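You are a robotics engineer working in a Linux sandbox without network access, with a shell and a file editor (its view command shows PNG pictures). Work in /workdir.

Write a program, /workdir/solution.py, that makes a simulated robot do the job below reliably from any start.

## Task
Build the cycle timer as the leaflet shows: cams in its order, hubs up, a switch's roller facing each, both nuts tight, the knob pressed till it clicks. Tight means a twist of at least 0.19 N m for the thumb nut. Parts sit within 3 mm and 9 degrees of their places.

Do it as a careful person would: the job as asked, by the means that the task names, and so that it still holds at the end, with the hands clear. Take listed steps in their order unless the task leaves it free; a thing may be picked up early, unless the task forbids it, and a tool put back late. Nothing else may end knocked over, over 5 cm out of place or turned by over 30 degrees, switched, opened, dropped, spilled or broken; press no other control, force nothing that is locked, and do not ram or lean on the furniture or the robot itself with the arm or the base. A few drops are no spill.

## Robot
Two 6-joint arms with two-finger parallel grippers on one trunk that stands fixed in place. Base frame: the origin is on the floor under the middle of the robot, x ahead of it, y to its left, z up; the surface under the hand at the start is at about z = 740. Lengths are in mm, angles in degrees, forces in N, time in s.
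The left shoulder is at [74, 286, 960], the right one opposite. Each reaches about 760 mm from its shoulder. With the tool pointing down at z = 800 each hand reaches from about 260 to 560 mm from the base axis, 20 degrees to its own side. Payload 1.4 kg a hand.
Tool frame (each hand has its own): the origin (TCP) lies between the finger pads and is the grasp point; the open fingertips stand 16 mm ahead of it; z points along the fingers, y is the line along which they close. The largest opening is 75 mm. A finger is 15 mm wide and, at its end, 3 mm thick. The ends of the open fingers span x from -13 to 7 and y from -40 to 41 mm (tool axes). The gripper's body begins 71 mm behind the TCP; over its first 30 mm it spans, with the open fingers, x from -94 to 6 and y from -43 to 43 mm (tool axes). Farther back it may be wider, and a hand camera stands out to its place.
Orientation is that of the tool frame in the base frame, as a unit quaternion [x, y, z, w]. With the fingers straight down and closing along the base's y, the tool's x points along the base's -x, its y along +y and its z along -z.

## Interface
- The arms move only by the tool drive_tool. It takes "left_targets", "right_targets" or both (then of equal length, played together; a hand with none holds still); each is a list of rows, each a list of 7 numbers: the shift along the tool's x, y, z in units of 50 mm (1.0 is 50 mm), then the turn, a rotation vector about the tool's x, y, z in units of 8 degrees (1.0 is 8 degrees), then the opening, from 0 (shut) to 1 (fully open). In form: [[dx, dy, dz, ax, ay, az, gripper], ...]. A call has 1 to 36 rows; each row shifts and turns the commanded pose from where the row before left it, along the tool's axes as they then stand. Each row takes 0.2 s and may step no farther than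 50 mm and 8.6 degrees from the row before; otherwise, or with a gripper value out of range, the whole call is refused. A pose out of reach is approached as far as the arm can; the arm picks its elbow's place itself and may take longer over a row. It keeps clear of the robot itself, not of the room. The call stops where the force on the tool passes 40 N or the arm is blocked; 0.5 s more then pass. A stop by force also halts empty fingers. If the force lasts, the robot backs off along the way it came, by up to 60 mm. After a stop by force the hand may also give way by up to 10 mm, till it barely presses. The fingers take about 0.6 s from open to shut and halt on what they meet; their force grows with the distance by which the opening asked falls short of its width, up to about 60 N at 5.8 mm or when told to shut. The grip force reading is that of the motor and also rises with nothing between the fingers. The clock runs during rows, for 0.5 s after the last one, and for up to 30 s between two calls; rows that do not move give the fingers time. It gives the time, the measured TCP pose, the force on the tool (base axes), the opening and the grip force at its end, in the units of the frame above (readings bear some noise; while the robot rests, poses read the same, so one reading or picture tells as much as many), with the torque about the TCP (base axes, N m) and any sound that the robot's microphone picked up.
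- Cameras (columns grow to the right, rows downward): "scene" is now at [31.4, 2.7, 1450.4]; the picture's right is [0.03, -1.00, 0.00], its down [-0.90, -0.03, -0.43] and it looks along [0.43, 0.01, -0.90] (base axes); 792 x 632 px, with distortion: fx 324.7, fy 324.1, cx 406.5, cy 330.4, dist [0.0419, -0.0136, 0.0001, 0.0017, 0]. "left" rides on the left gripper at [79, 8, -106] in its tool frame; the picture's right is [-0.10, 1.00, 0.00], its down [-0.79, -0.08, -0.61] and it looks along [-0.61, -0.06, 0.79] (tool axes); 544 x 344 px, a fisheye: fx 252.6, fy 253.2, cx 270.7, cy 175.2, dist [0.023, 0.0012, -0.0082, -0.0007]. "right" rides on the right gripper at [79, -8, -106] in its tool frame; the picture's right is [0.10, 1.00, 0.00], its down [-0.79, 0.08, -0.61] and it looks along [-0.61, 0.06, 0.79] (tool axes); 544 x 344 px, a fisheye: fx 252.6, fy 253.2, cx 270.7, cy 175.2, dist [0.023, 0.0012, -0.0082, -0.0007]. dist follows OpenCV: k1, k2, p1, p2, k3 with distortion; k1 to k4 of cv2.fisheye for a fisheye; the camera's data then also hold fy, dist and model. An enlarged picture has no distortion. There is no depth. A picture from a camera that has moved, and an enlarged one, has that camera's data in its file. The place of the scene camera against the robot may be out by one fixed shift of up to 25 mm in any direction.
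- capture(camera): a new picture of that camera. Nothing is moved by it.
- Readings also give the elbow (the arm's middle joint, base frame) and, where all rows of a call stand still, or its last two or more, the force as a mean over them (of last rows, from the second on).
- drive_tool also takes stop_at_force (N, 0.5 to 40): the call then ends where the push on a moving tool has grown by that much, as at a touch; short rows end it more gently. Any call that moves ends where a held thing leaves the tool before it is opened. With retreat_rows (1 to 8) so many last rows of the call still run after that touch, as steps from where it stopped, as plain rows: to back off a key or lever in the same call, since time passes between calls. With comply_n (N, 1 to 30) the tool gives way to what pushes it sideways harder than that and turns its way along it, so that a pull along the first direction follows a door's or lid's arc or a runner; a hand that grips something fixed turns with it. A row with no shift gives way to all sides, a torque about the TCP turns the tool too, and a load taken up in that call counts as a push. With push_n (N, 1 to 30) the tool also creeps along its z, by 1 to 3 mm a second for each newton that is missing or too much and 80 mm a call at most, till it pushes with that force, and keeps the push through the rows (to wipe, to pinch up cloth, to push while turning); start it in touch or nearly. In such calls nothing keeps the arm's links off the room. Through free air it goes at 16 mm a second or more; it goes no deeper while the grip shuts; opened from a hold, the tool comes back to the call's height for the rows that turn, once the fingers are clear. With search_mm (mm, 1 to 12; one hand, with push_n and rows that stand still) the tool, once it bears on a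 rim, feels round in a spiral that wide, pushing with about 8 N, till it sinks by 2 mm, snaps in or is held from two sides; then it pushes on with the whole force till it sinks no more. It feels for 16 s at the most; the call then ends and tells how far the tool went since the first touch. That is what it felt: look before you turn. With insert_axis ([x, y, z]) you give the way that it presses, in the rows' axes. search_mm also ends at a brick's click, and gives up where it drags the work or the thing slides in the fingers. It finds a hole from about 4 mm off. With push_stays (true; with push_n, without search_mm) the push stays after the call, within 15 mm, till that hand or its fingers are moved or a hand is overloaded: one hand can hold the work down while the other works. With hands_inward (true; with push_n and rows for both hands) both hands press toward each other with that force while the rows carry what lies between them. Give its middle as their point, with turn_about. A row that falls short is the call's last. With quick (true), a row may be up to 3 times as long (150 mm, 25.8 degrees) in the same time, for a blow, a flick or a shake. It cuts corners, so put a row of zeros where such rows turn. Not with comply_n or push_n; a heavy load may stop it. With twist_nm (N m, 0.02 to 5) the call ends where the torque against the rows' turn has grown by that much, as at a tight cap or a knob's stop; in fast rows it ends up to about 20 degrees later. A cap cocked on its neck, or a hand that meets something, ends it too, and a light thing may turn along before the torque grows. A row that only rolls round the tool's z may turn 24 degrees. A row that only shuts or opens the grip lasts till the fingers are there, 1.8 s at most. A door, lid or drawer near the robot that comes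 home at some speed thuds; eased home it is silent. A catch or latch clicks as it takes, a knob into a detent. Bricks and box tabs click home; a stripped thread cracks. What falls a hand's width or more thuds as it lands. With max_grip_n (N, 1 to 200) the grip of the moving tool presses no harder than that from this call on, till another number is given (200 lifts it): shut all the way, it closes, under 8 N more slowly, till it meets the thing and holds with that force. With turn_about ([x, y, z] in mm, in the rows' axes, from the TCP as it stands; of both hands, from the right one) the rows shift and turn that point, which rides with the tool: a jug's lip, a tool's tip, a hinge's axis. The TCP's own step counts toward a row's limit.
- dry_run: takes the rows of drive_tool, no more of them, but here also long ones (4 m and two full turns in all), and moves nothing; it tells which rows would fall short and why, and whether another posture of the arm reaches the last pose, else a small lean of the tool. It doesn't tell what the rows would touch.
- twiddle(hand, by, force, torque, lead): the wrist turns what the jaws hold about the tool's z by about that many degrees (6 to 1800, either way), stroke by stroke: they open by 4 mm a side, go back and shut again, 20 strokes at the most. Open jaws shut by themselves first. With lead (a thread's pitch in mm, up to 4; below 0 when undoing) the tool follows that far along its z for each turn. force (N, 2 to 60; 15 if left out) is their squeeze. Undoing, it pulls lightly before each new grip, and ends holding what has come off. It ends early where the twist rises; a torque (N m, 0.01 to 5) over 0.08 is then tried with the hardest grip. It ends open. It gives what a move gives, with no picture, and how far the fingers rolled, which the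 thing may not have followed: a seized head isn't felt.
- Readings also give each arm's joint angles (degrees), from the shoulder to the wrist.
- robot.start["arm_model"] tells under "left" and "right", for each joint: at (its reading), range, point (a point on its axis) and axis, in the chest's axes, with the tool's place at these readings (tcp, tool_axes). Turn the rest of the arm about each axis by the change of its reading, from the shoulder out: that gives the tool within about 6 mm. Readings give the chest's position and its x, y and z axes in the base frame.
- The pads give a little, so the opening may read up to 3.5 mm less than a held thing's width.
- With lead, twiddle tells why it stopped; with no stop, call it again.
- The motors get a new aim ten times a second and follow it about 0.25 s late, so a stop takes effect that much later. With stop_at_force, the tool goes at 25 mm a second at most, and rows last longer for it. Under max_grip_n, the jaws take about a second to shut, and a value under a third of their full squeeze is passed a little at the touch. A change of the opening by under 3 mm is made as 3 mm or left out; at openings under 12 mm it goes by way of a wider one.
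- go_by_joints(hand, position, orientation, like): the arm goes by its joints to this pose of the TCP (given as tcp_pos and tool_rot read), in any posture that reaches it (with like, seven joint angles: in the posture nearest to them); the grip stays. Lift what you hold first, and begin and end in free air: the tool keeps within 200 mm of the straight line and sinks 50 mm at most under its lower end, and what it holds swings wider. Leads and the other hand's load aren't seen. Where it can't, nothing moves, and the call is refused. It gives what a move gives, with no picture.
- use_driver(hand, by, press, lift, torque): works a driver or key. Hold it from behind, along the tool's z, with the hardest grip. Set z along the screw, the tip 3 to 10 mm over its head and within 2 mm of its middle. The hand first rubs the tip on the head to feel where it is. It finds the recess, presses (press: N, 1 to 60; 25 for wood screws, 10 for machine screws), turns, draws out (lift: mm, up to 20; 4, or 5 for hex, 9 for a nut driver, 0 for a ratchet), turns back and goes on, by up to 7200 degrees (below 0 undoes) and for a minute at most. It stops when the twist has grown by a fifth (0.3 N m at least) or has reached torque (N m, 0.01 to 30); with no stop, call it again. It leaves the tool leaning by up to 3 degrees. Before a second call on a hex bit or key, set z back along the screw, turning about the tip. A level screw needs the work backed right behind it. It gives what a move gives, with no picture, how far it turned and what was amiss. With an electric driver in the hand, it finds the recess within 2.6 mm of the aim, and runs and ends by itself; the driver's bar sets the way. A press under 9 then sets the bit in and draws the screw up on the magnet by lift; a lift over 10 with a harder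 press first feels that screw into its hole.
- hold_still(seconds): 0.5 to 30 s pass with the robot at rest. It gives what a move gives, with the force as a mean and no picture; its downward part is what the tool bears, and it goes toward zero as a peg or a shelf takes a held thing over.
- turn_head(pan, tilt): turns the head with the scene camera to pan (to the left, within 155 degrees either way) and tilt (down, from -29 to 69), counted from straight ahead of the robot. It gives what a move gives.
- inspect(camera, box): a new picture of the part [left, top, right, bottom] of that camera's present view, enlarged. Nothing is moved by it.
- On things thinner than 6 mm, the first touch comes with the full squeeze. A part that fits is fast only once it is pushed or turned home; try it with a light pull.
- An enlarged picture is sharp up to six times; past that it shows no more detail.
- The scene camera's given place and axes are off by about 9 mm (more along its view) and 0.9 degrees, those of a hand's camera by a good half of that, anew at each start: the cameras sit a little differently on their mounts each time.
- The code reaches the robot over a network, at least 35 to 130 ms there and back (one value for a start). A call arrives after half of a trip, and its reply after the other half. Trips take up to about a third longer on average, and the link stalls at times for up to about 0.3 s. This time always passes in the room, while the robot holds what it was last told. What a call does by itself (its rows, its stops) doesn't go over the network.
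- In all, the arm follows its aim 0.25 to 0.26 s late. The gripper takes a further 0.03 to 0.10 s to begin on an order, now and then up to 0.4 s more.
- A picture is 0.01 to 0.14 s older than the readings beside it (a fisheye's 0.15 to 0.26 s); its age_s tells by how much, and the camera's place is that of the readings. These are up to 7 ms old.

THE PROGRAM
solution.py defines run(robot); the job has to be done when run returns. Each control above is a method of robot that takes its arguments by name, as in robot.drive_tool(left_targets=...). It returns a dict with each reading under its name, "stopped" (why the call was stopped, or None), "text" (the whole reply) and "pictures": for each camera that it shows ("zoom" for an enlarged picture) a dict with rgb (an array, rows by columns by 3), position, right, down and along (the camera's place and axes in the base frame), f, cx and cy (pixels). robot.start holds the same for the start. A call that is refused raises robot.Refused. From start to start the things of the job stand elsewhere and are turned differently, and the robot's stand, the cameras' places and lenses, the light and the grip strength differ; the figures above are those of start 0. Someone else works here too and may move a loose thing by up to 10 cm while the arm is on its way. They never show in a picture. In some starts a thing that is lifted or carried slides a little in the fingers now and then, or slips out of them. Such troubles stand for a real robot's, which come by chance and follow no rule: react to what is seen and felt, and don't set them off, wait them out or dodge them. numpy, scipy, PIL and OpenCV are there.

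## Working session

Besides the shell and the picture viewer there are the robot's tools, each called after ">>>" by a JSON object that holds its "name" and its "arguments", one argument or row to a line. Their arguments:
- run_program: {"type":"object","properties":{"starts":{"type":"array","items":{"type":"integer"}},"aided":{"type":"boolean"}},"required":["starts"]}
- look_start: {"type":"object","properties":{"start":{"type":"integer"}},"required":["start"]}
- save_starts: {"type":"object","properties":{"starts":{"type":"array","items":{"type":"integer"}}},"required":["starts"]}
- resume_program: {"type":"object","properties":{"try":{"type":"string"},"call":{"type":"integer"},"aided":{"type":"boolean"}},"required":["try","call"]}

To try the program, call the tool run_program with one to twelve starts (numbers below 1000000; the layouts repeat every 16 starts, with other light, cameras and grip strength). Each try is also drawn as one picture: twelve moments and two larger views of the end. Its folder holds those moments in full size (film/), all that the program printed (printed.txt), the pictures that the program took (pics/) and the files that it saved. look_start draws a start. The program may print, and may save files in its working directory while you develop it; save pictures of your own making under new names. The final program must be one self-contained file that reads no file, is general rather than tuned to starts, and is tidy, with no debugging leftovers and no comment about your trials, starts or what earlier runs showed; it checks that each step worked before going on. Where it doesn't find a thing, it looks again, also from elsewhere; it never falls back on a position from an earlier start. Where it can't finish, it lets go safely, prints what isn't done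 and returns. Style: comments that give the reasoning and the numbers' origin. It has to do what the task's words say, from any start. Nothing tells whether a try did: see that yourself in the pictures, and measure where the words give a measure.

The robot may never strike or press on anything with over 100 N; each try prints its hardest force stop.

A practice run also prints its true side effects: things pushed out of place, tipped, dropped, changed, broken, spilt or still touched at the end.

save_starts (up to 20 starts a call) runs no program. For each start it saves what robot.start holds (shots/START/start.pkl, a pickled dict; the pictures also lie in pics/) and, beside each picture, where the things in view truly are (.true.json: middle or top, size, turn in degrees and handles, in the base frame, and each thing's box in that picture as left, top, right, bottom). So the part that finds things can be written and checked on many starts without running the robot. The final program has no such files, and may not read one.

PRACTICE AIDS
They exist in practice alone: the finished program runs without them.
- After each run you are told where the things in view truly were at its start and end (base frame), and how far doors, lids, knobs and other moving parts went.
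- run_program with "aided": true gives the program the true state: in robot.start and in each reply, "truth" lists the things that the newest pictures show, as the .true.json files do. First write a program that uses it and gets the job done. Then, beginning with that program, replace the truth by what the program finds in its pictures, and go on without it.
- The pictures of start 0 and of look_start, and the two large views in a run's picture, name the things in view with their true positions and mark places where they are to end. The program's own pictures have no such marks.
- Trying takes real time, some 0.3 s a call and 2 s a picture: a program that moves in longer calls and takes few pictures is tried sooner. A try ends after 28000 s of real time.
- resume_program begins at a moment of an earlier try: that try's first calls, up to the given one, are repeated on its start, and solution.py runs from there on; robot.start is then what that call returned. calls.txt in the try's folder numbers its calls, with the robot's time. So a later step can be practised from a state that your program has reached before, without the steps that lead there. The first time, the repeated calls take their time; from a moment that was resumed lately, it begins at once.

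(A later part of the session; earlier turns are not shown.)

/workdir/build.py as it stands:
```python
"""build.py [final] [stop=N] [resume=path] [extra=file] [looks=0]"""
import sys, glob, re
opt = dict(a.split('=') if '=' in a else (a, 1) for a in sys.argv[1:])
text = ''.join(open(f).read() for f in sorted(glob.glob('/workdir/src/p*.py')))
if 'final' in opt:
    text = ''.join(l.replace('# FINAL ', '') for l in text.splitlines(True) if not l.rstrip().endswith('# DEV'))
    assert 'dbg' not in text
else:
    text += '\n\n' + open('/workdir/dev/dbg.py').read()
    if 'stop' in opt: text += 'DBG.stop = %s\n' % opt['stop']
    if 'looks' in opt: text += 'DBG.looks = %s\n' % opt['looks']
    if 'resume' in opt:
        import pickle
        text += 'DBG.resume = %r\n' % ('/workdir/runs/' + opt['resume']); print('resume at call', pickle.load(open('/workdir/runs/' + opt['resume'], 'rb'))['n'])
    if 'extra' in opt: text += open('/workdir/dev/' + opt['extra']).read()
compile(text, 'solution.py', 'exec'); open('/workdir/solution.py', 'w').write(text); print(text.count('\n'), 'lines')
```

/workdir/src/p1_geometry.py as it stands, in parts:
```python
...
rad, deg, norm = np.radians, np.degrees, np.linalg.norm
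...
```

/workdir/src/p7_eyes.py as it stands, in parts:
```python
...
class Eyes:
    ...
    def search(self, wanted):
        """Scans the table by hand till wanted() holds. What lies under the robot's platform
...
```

View /workdir/pics/a.png

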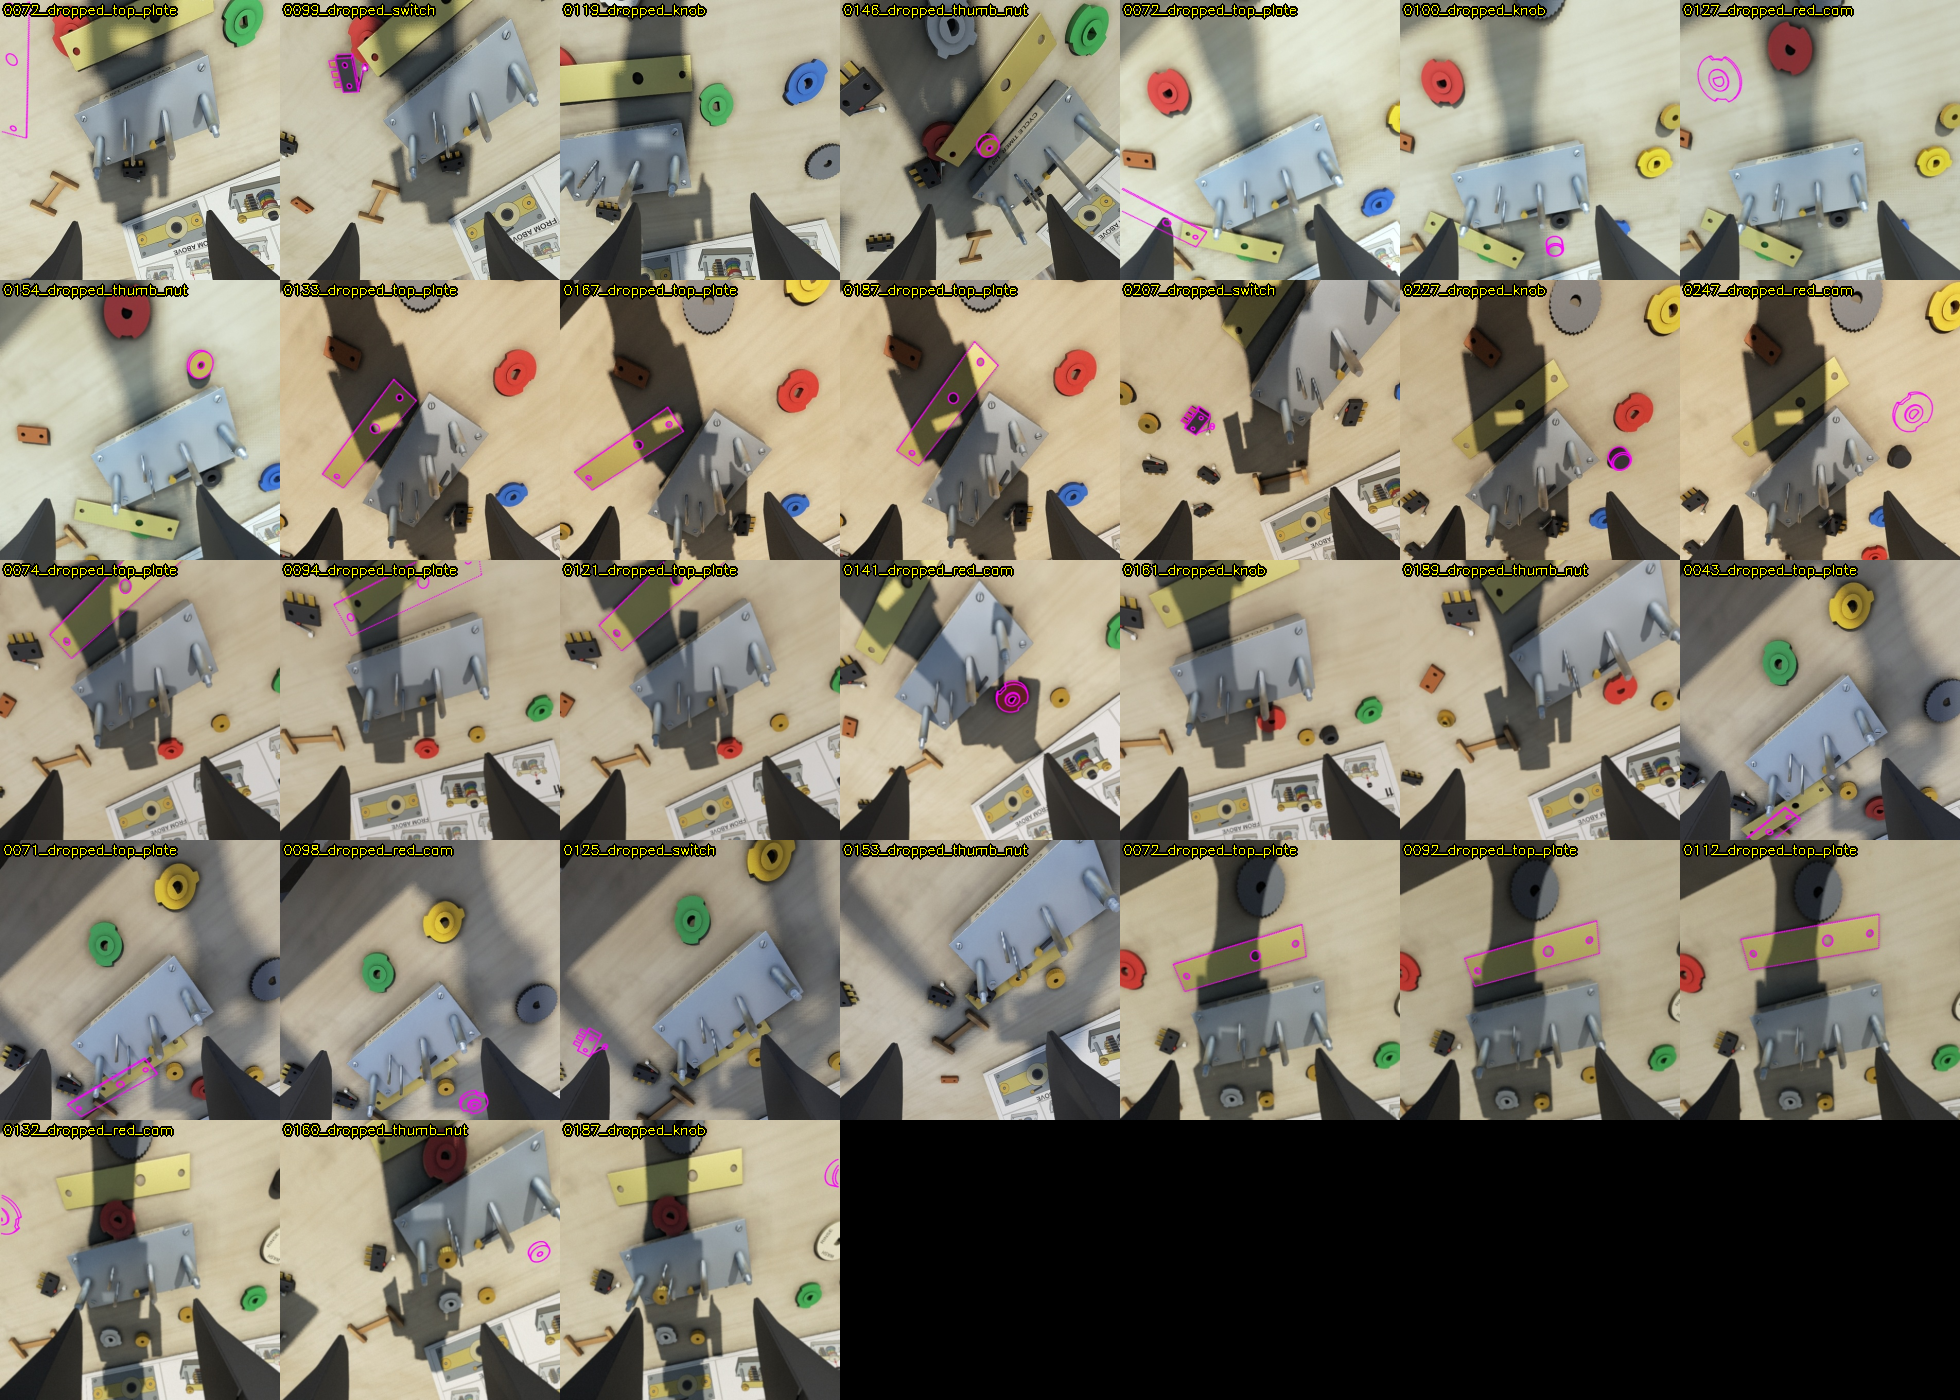

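```bash
cd /workdir; for f in runs/0*/dbg.txt; do n=$(grep -nE 'STOPPED.*(left the|leaves|held|slip|lost)|slipped out' $f | head -8 | cut -c1-200); if [ -n "$n" ]; then echo == $f; echo "$n"; fi; done | head -60
```

```text
== runs/015_start1/dbg.txt
556: 410  703.3 STOPPED drive_tool stopped in row 18 (left hand): the held thing left the tool; the commanded pose is now the measured one | time: 703.3 left_tcp_pos: [442.5, 176.0, 938.0] left_tool_r
570: 424  722.9 STOPPED drive_tool stopped in row 7 (left hand): the held thing left the tool; the commanded pose is now the measured one | time: 722.9 left_tcp_pos: [467.4, 197.9, 896.1] left_tool_ro
== runs/017_start1/dbg.txt
131: 552 1015.3 STOPPED drive_tool stopped in row 21 (left hand): the held thing left the tool; the commanded pose is now the measured one | time: 1015.3 left_tcp_pos: [398.0, 185.0, 862.3] left_tool_
== runs/022_start36/dbg.txt
129:  87  135.5 STOPPED go_by_joints stopped (left hand): the held thing left the tool; the commanded pose is now the measured one | time: 135.5 left_tcp_pos: [338.5, -72.3, 793.4] left_tool_rot: [-0.
131:  88  140.1 TROUBLE the switch slipped out of the fingers
628: 519  774.9 STOPPED drive_tool stopped in row 12 (right hand): the held thing left the tool; the commanded pose is now the measured one | time: 774.9 left_tcp_pos: [37.3, 516.3, 1038.5] left_tool_
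732: 632  951.8 STOPPED drive_tool stopped in row 19 (left hand): the held thing left the tool; the commanded pose is now the measured one | time: 951.8 left_tcp_pos: [540.0, 171.8, 896.1] left_tool_r
== runs/022_start43/dbg.txt
676: 601 1022.4 STOPPED drive_tool stopped in row 20 (left hand): the held thing left the tool; the commanded pose is now the measured one | time: 1022.4 left_tcp_pos: [434.1, 192.6, 864.8] left_tool_
965:1004 1606.5 STOPPED drive_tool stopped in row 22 (left hand): the held thing left the tool; the commanded pose is now the measured one | time: 1606.5 left_tcp_pos: [429.3, 188.4, 864.7] left_tool_
```

```bash
cd /workdir; grep -E 'fit load' runs/022_start36/dbg.txt | awk '{print}' | python3 -c "
import sys,re
import numpy as np
for l in sys.stdin:
    v=np.array(re.search(r'\[(.*?)\]',l).group(1).split(),float)
    if np.linalg.norm(v[:3])>1.0 or np.linalg.norm(v[3:])>2.5: print(l.strip()[:140])
" | head -60
```

```text
35   63.0 fit load spacer score 0.77 n 145 [ 0.09  0.11 -1.17  0.25  1.46 -0.57]
86  134.6 fit load switch score 0.67 n 233 [ 0.96  0.27 -0.97  0.53  0.38 -0.12]
125  194.1 fit load switch score 0.70 n 233 [ 0.06  0.13 -1.75  0.2   0.73 -0.33]
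158  241.2 fit load blue cam score 0.62 n 255 [-1.87 -0.16 -0.73  0.27  0.8   0.04]
185  277.0 fit load switch score 0.60 n 236 [ 0.87 -0.22 -0.87  0.09 -1.46 -0.35]
188  280.7 fit load switch score 0.59 n 218 [-1.14  0.05 -1.55 -0.19 -0.85  0.35]
248  363.9 fit load switch score 0.58 n 228 [-0.68  0.09 -1.22 -0.01  0.44  0.03]
252  368.4 fit load switch score 0.61 n 230 [ 0.65 -0.04  1.26  0.   -0.15  0.11]
255  371.5 fit load switch score 0.58 n 221 [-0.8   0.03 -2.04 -0.2  -1.82 -0.09]
295  429.9 fit load yellow cam score 0.68 n 273 [ 1.22 -0.22 -0.97  0.08  0.17 -0.31]
338  496.5 fit load switch score 0.56 n 238 [-1.43 -0.1  -0.54 -0.39 -0.71 -0.48]
354  527.4 fit load switch score 0.59 n 235 [-0.89 -0.   -1.8   0.34  0.67 -0.54]
361  537.3 fit load switch score 0.62 n 236 [ 0.84  0.    0.98 -0.04 -0.86  0.01]
367  543.7 fit load switch score 0.57 n 237 [ 0.08 -0.02 -2.83  0.06  1.46 -0.05]
393  578.8 fit load red cam score 0.62 n 296 [-1.52 -0.11 -0.44 -0.13 -0.41  0.19]
428  627.5 fit load switch score 0.68 n 234 [ 1.57  0.14 -2.99 -0.    0.08 -0.12]
444  661.1 fit load switch score 0.59 n 235 [-1.19 -0.1  -2.22 -0.35  0.1   0.05]
460  681.0 fit load switch score 0.62 n 239 [ 1.1  -0.02  1.56  0.03  2.73 -0.05]
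477  706.4 fit load white cam score 0.64 n 313 [ 3.27 -0.09 -0.86 -0.28  0.83  1.65]
517  770.0 fit load top plate score 0.68 n 203 [-0.77  0.09  2.15  0.23  2.29 -1.94]
630  945.8 fit load top plate score 0.48 n 246 [-3.26 -0.65 -2.49 -0.22  1.68  0.15]
850 1238.9 fit load top plate score 0.56 n 233 [ 1.65  0.89 -3.37  0.09 -1.14  0.11]
864 1266.4 fit load top plate score 0.80 n 240 [-0.1  -0.26  1.39  0.1   0.06 -0.39]
1206 1904.5 fit load knob score 0.72 n 184 [ 1.25  0.41  0.85  0.4   0.53 -0.15]
```

```bash
cd /workdir; sed -n 543,572p runs/015_start1/dbg.txt | grep -vE 'learn|route|settle' | cut -c1-190; echo; sed -n 612,632p runs/022_start36/dbg.txt | grep -vE 'learn|route|settle'| cut -c1-190; echo;  sed -n 718,735p runs/022_start36/dbg.txt | grep -vE 'learn|route|settle'| cut -c1-190; echo; sed -n 120,131p runs/022_start36/dbg.txt | grep -vE 'learn|route|settle'| cut -c1-190; echo; grep -h -A8 'plan top plate' runs/0*/dbg.txt | grep -E 'plan top|grip' | cut -c1-120 | head -60
```

```text
 394  664.0 grip 32.90 34.00 27.50
 396  665.4 fit load top plate score 0.80 n 286 [-1.67 -2.18  0.45 -0.16 -0.68  0.4 ]
 400  675.0 plan top plate left cost 1.6 180 (0, 0) [340.51  57.85] None
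 403  688.6 fit measure top plate score 0.80 n 392 misfit 1.19 spread [3.4  3.43 0.91 0.26 0.25 3.02]
 406  694.6 pick off [-1.1   0.99 -1.75  0.19 -0.12 -0.14]
 407  696.6 grip 33.20 34.00 27.40
 409  698.0 fit load top plate score 0.74 n 270 [ 1.08 -0.15  0.18  0.15  0.87  0.17]
 409  698.0 turn cost 0.74 short 1.00
 410  703.3 STOPPED drive_tool stopped in row 18 (left hand): the held thing left the tool; the commanded pose is now the measured one | time: 703.3 left_tcp_pos: [442.5, 176.0, 938.0] left_
 410  703.3 TROUBLE the left arm was stopped: stopped in row 18 (left hand): the held thing left the tool; the commanded pose is now the measured one
 415  707.2 fit spot top plate score 0.75 n 330 0.65 [419.59 111.78 745.85] -177.49
 415  707.2 plan top plate left cost 3.2 180 (0, 0) [421.1 111.8] None
 417  710.2 fit measure top plate score 0.79 n 314 misfit 0.47 spread [2.22 2.11 0.89 0.25 0.26 0.54]
 420  716.1 pick off [-3.27 -2.65 -1.16  0.03 -0.31  0.06]
 421  717.9 grip 33.50 34.00 25.70
 423  719.3 fit load top plate score 0.83 n 274 [ 0.86  0.21 -0.33 -0.15  0.23  0.08]
 423  719.3 turn cost 0.77 short 1.00
 424  722.9 STOPPED drive_tool stopped in row 7 (left hand): the held thing left the tool; the commanded pose is now the measured one | time: 722.9 left_tcp_pos: [467.4, 197.9, 896.1] left_t
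 424  722.9 TROUBLE the left arm was stopped: stopped in row 7 (left hand): the held thing left the tool; the commanded pose is now the measured one

 503  745.0 slid [-0.88 -0.07  0.33  0.04  0.25  0.22] short 4.00 [4.3, -1.4, 1.2]
 506  747.8 fit measure frame score 0.78 n 448 misfit 0.00 spread [1.27 1.3  0.84 0.25 0.25 0.25]
 506  747.8 fit seat white cam score 0.73 n 266 [ 0.14 -0.22  0.2   0.15 -0.09  0.07] [0.72 0.73 0.73 0.72 0.21 0.21 0.21 0.2  0.11 0.12]
 506  747.8 ==== STEP 12 top plate  real 1467 cpu 90
 506  747.8 plan top plate right cost 30.6 0 (-10, -14) [629.77 -44.67] [370.  45.]
 511  761.1 fit measure top plate score 0.73 n 257 misfit 1.53 spread [2.43 2.7  1.53 0.35 0.35 0.64]
 514  766.8 stroke 0.63 [-0.06 -0.14  0.7  -0.58  0.41  0.09] aim 1.46 [-1.2, -1.0, 4.6]
 514  766.8 pick off [ 0.92  3.07 -2.99 -0.45  0.28  0.28]
 515  768.6 grip 33.10 34.00 27.10
 517  770.0 fit load top plate score 0.68 n 203 [-0.77  0.09  2.15  0.23  2.29 -1.94]
 519  774.9 STOPPED drive_tool stopped in row 12 (right hand): the held thing left the tool; the commanded pose is now the measured one | time: 774.9 left_tcp_pos: [37.3, 516.3, 1038.5] left
 519  774.9 TROUBLE the right arm was stopped: stopped in row 12 (right hand): the held thing left the tool; the commanded pose is now the measured one
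 524  779.7 fit spot top plate score 0.67 n 374 0.57 [473.04  -5.87 738.49] -28.77

 618  928.6 stroke 0.89 [ 0.01  0.94 -0.09  0.13 -0.03  0.01] aim 0.73 [-1.5, 2.0, 0.9]
 618  928.6 pick off [-0.76  0.82 -0.16  0.    0.04 -0.15]
 619  931.6 grip 0.40 34.00 0.10
 621  934.4 plan top plate left cost 5.6 180 (0, 0) [405.09  39.1 ] None
 624  936.5 fit measure top plate score 0.50 n 315 misfit 0.57 spread [1.24 1.24 0.87 0.25 0.25 0.33]
 627  942.4 stroke 0.89 [-0.07  0.54  0.42 -0.35 -0.    0.04] aim 1.08 [-0.2, 0.7, 0.1]
 627  942.4 pick off [-0.86 -0.94 -1.2   0.18 -0.23 -0.01]
 628  944.2 grip 33.50 34.00 29.60
 630  945.8 fit load top plate score 0.48 n 246 [-3.26 -0.65 -2.49 -0.22  1.68  0.15]
 630  945.8 turn cost 3.94 short 4.00
 632  951.8 STOPPED drive_tool stopped in row 19 (left hand): the held thing left the tool; the commanded pose is now the measured one | time: 951.8 left_tcp_pos: [540.0, 171.8, 896.1] left_
 632  951.8 TROUBLE the left arm was stopped: stopped in row 19 (left hand): the held thing left the tool; the commanded pose is now the measured one
 635  953.5 fit measure frame score 0.85 n 337 misfit 0.00 spread [1.29 1.34 0.87 0.25 0.25 0.25]

  80  125.7 fit measure switch score 0.67 n 273 misfit 0.18 spread [2.23 2.29 0.94 0.28 0.29 1.4 ]
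  83  131.5 stroke 1.83 [-0.01  0.32  0.2  -0.16  0.04 -0.01] aim 2.06 [0.0, 1.6, 3.4]
  83  131.5 pick off [-0.04 -1.46 -2.47  0.55 -0.05 -0.13]
  84  133.2 grip 36.00 36.00 27.10
  86  134.6 fit load switch score 0.67 n 233 [ 0.96  0.27 -0.97  0.53  0.38 -0.12]
  86  134.6 turn cost 3.74 short 1.00
  87  135.5 STOPPED go_by_joints stopped (left hand): the held thing left the tool; the commanded pose is now the measured one | time: 135.5 left_tcp_pos: [338.5, -72.3, 793.4] left_tool_rot
  88  140.1 TROUBLE the switch slipped out of the fingers

 387  644.7 plan top plate right cost 23.3 0 (0, -14) [592.65 -55.74] [340.  60.]
 394  664.0 grip 32.90 34.00 27.50
 400  675.0 plan top plate left cost 1.6 180 (0, 0) [340.51  57.85] None
 407  696.6 grip 33.20 34.00 27.40
 415  707.2 plan top plate left cost 3.2 180 (0, 0) [421.1 111.8] None
 421  717.9 grip 33.50 34.00 25.70
 437  732.2 plan top plate left cost 1.6 180 (0, 0) [442.26  51.04] None
 443  749.4 grip 33.50 34.00 25.50
 443  757.4 plan top plate right cost 12.7 0 (0, 0) [ 524.21 -159.03] [340. 120.]
 450  775.5 grip 33.50 34.00 29.80
 456  788.8 plan top plate left cost 4.1 180 (0, 0) [339.86 121.25] None
 463  807.9 grip 33.10 34.00 27.30
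 404  685.9 plan top plate left cost 26.6 180 (0, 14) [592.32  43.31] [550. 240.]
 410  699.0 grip 33.00 34.00 26.60
 416  707.3 plan top plate left cost 1.6 0 (0, 0) [546.5  240.21] None
 422  720.7 grip 33.40 34.00 26.90
 342  552.1 plan top plate right cost 11.9 180 (0, 0) [475.65 -44.44] [250. 105.]
 349  572.5 grip 33.50 34.00 27.30
 355  582.0 plan top plate left cost 1.6 0 (0, 0) [249.39 106.15] None
 362  603.3 grip 33.40 34.00 25.70
  12    7.6 plan top plate right cost 34.4 180 (-20, 14) [ 648.84 -148.53] [370. -75.]
  25   51.6 plan top plate right cost 25.1 180 (-10, 14) [ 638.9  -158.52] [355. -90.]
  32   63.6 grip 33.10 34.00 26.40
  39   75.7 plan top plate left cost 4.4 180 (10, 0) [357.53 -90.8 ] None
  54  105.2 plan top plate left cost 4.0 180 (10, 0) [357.53 -90.8 ] None
  61  116.2 grip 33.30 34.00 28.60
  12    6.9 plan top plate right cost 16.5 0 (0, 0) [ 541.27 -149.75] [ 355. -105.]
  25   48.1 plan top plate right cost 18.3 0 (0, 0) [ 522.6  -159.44] [ 355. -105.]
  32   60.5 grip 33.50 34.00 29.60
  39   71.2 plan top plate left cost 4.2 0 (10, 0) [ 356.02 -105.26] None
  54   97.5 plan top plate left cost 5.0 0 (10, 0) [ 356.02 -105.26] None
  61  109.8 grip 33.10 34.00 28.00
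  12    7.0 plan top plate right cost 54.9 180 (38, 14) [650.75 -55.9 ] [370. 315.]
  25   47.9 plan top plate right cost 50.6 180 (38, 14) [639.07 -51.04] [430.  15.]
  28   52.0 plan top plate right cost 50.3 0 (38, 14) [643.28 -55.98] [490.  15.]
  35   62.7 grip 33.10 34.00 28.10
  45   74.2 plan top plate right cost 38.9 0 (38, 0) [547.67 -46.49] [490.  15.]
  48   76.5 plan top plate right cost 29.2 0 (30, 0) [551.12 -45.15] [490.  15.]
  55   86.4 grip 33.10 34.00 26.80
  65  100.5 plan top plate right cost 24.5 0 (20, 0) [536.77 -28.02] [475.  15.]
  72  110.3 grip 33.40 34.00 27.80
  79  119.6 plan top plate left cost 8.9 180 (-10, 0) [474.83  12.31] None
  94  147.5 plan top plate left cost 6.0 180 (-10, 0) [474.83  12.31] None
 101  159.8 grip 33.40 34.00 26.40
 159  258.7 plan top plate left cost 5.8 180 (-10, 0) [474.12  10.35] None
 166  268.5 grip 33.40 34.00 27.40
 226  370.6 plan top plate left cost 5.7 180 (-10, 0) [461.79  11.1 ] None
 233  380.7 grip 33.40 34.00 26.90
 293  483.5 plan top plate left cost 5.7 180 (-10, 0) [458.66  10.49] None
 300  493.3 grip 33.40 34.00 27.10
  12    7.7 plan top plate right cost 11.5 180 (0, 0) [470.8  -75.79] [280. -15.]
  25   51.9 plan top plate right cost 10.8 180 (0, 0) [466.63 -81.18] [280. -30.]
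  32   61.9 grip 33.60 34.00 29.60
  39   71.9 plan top plate left cost 0.4 0 (0, 0) [280.03 -29.72] None
  54  100.4 plan top plate left cost 0.4 0 (0, 0) [287.29 -34.43] None
  61  109.9 grip 33.30 34.00 29.20
 493  726.1 plan top plate right cost 22.6 0 (-10, -14) [594.46 -55.07] [355.  45.]
 502  747.2 grip 33.00 34.00 27.00
 509  761.8 plan top plate left cost 1.6 180 (0, 0) [353.38  45.53] None
 518  784.8 grip 33.30 34.00 27.70
```

```bash
cd /workdir; df -h /workdir | tail -1; du -sh runs/022_start33; python3 build.py looks=0
```

```text
/dev/vda        252G  3.3G   78G   5% /
177M	runs/022_start33
2530 lines
```

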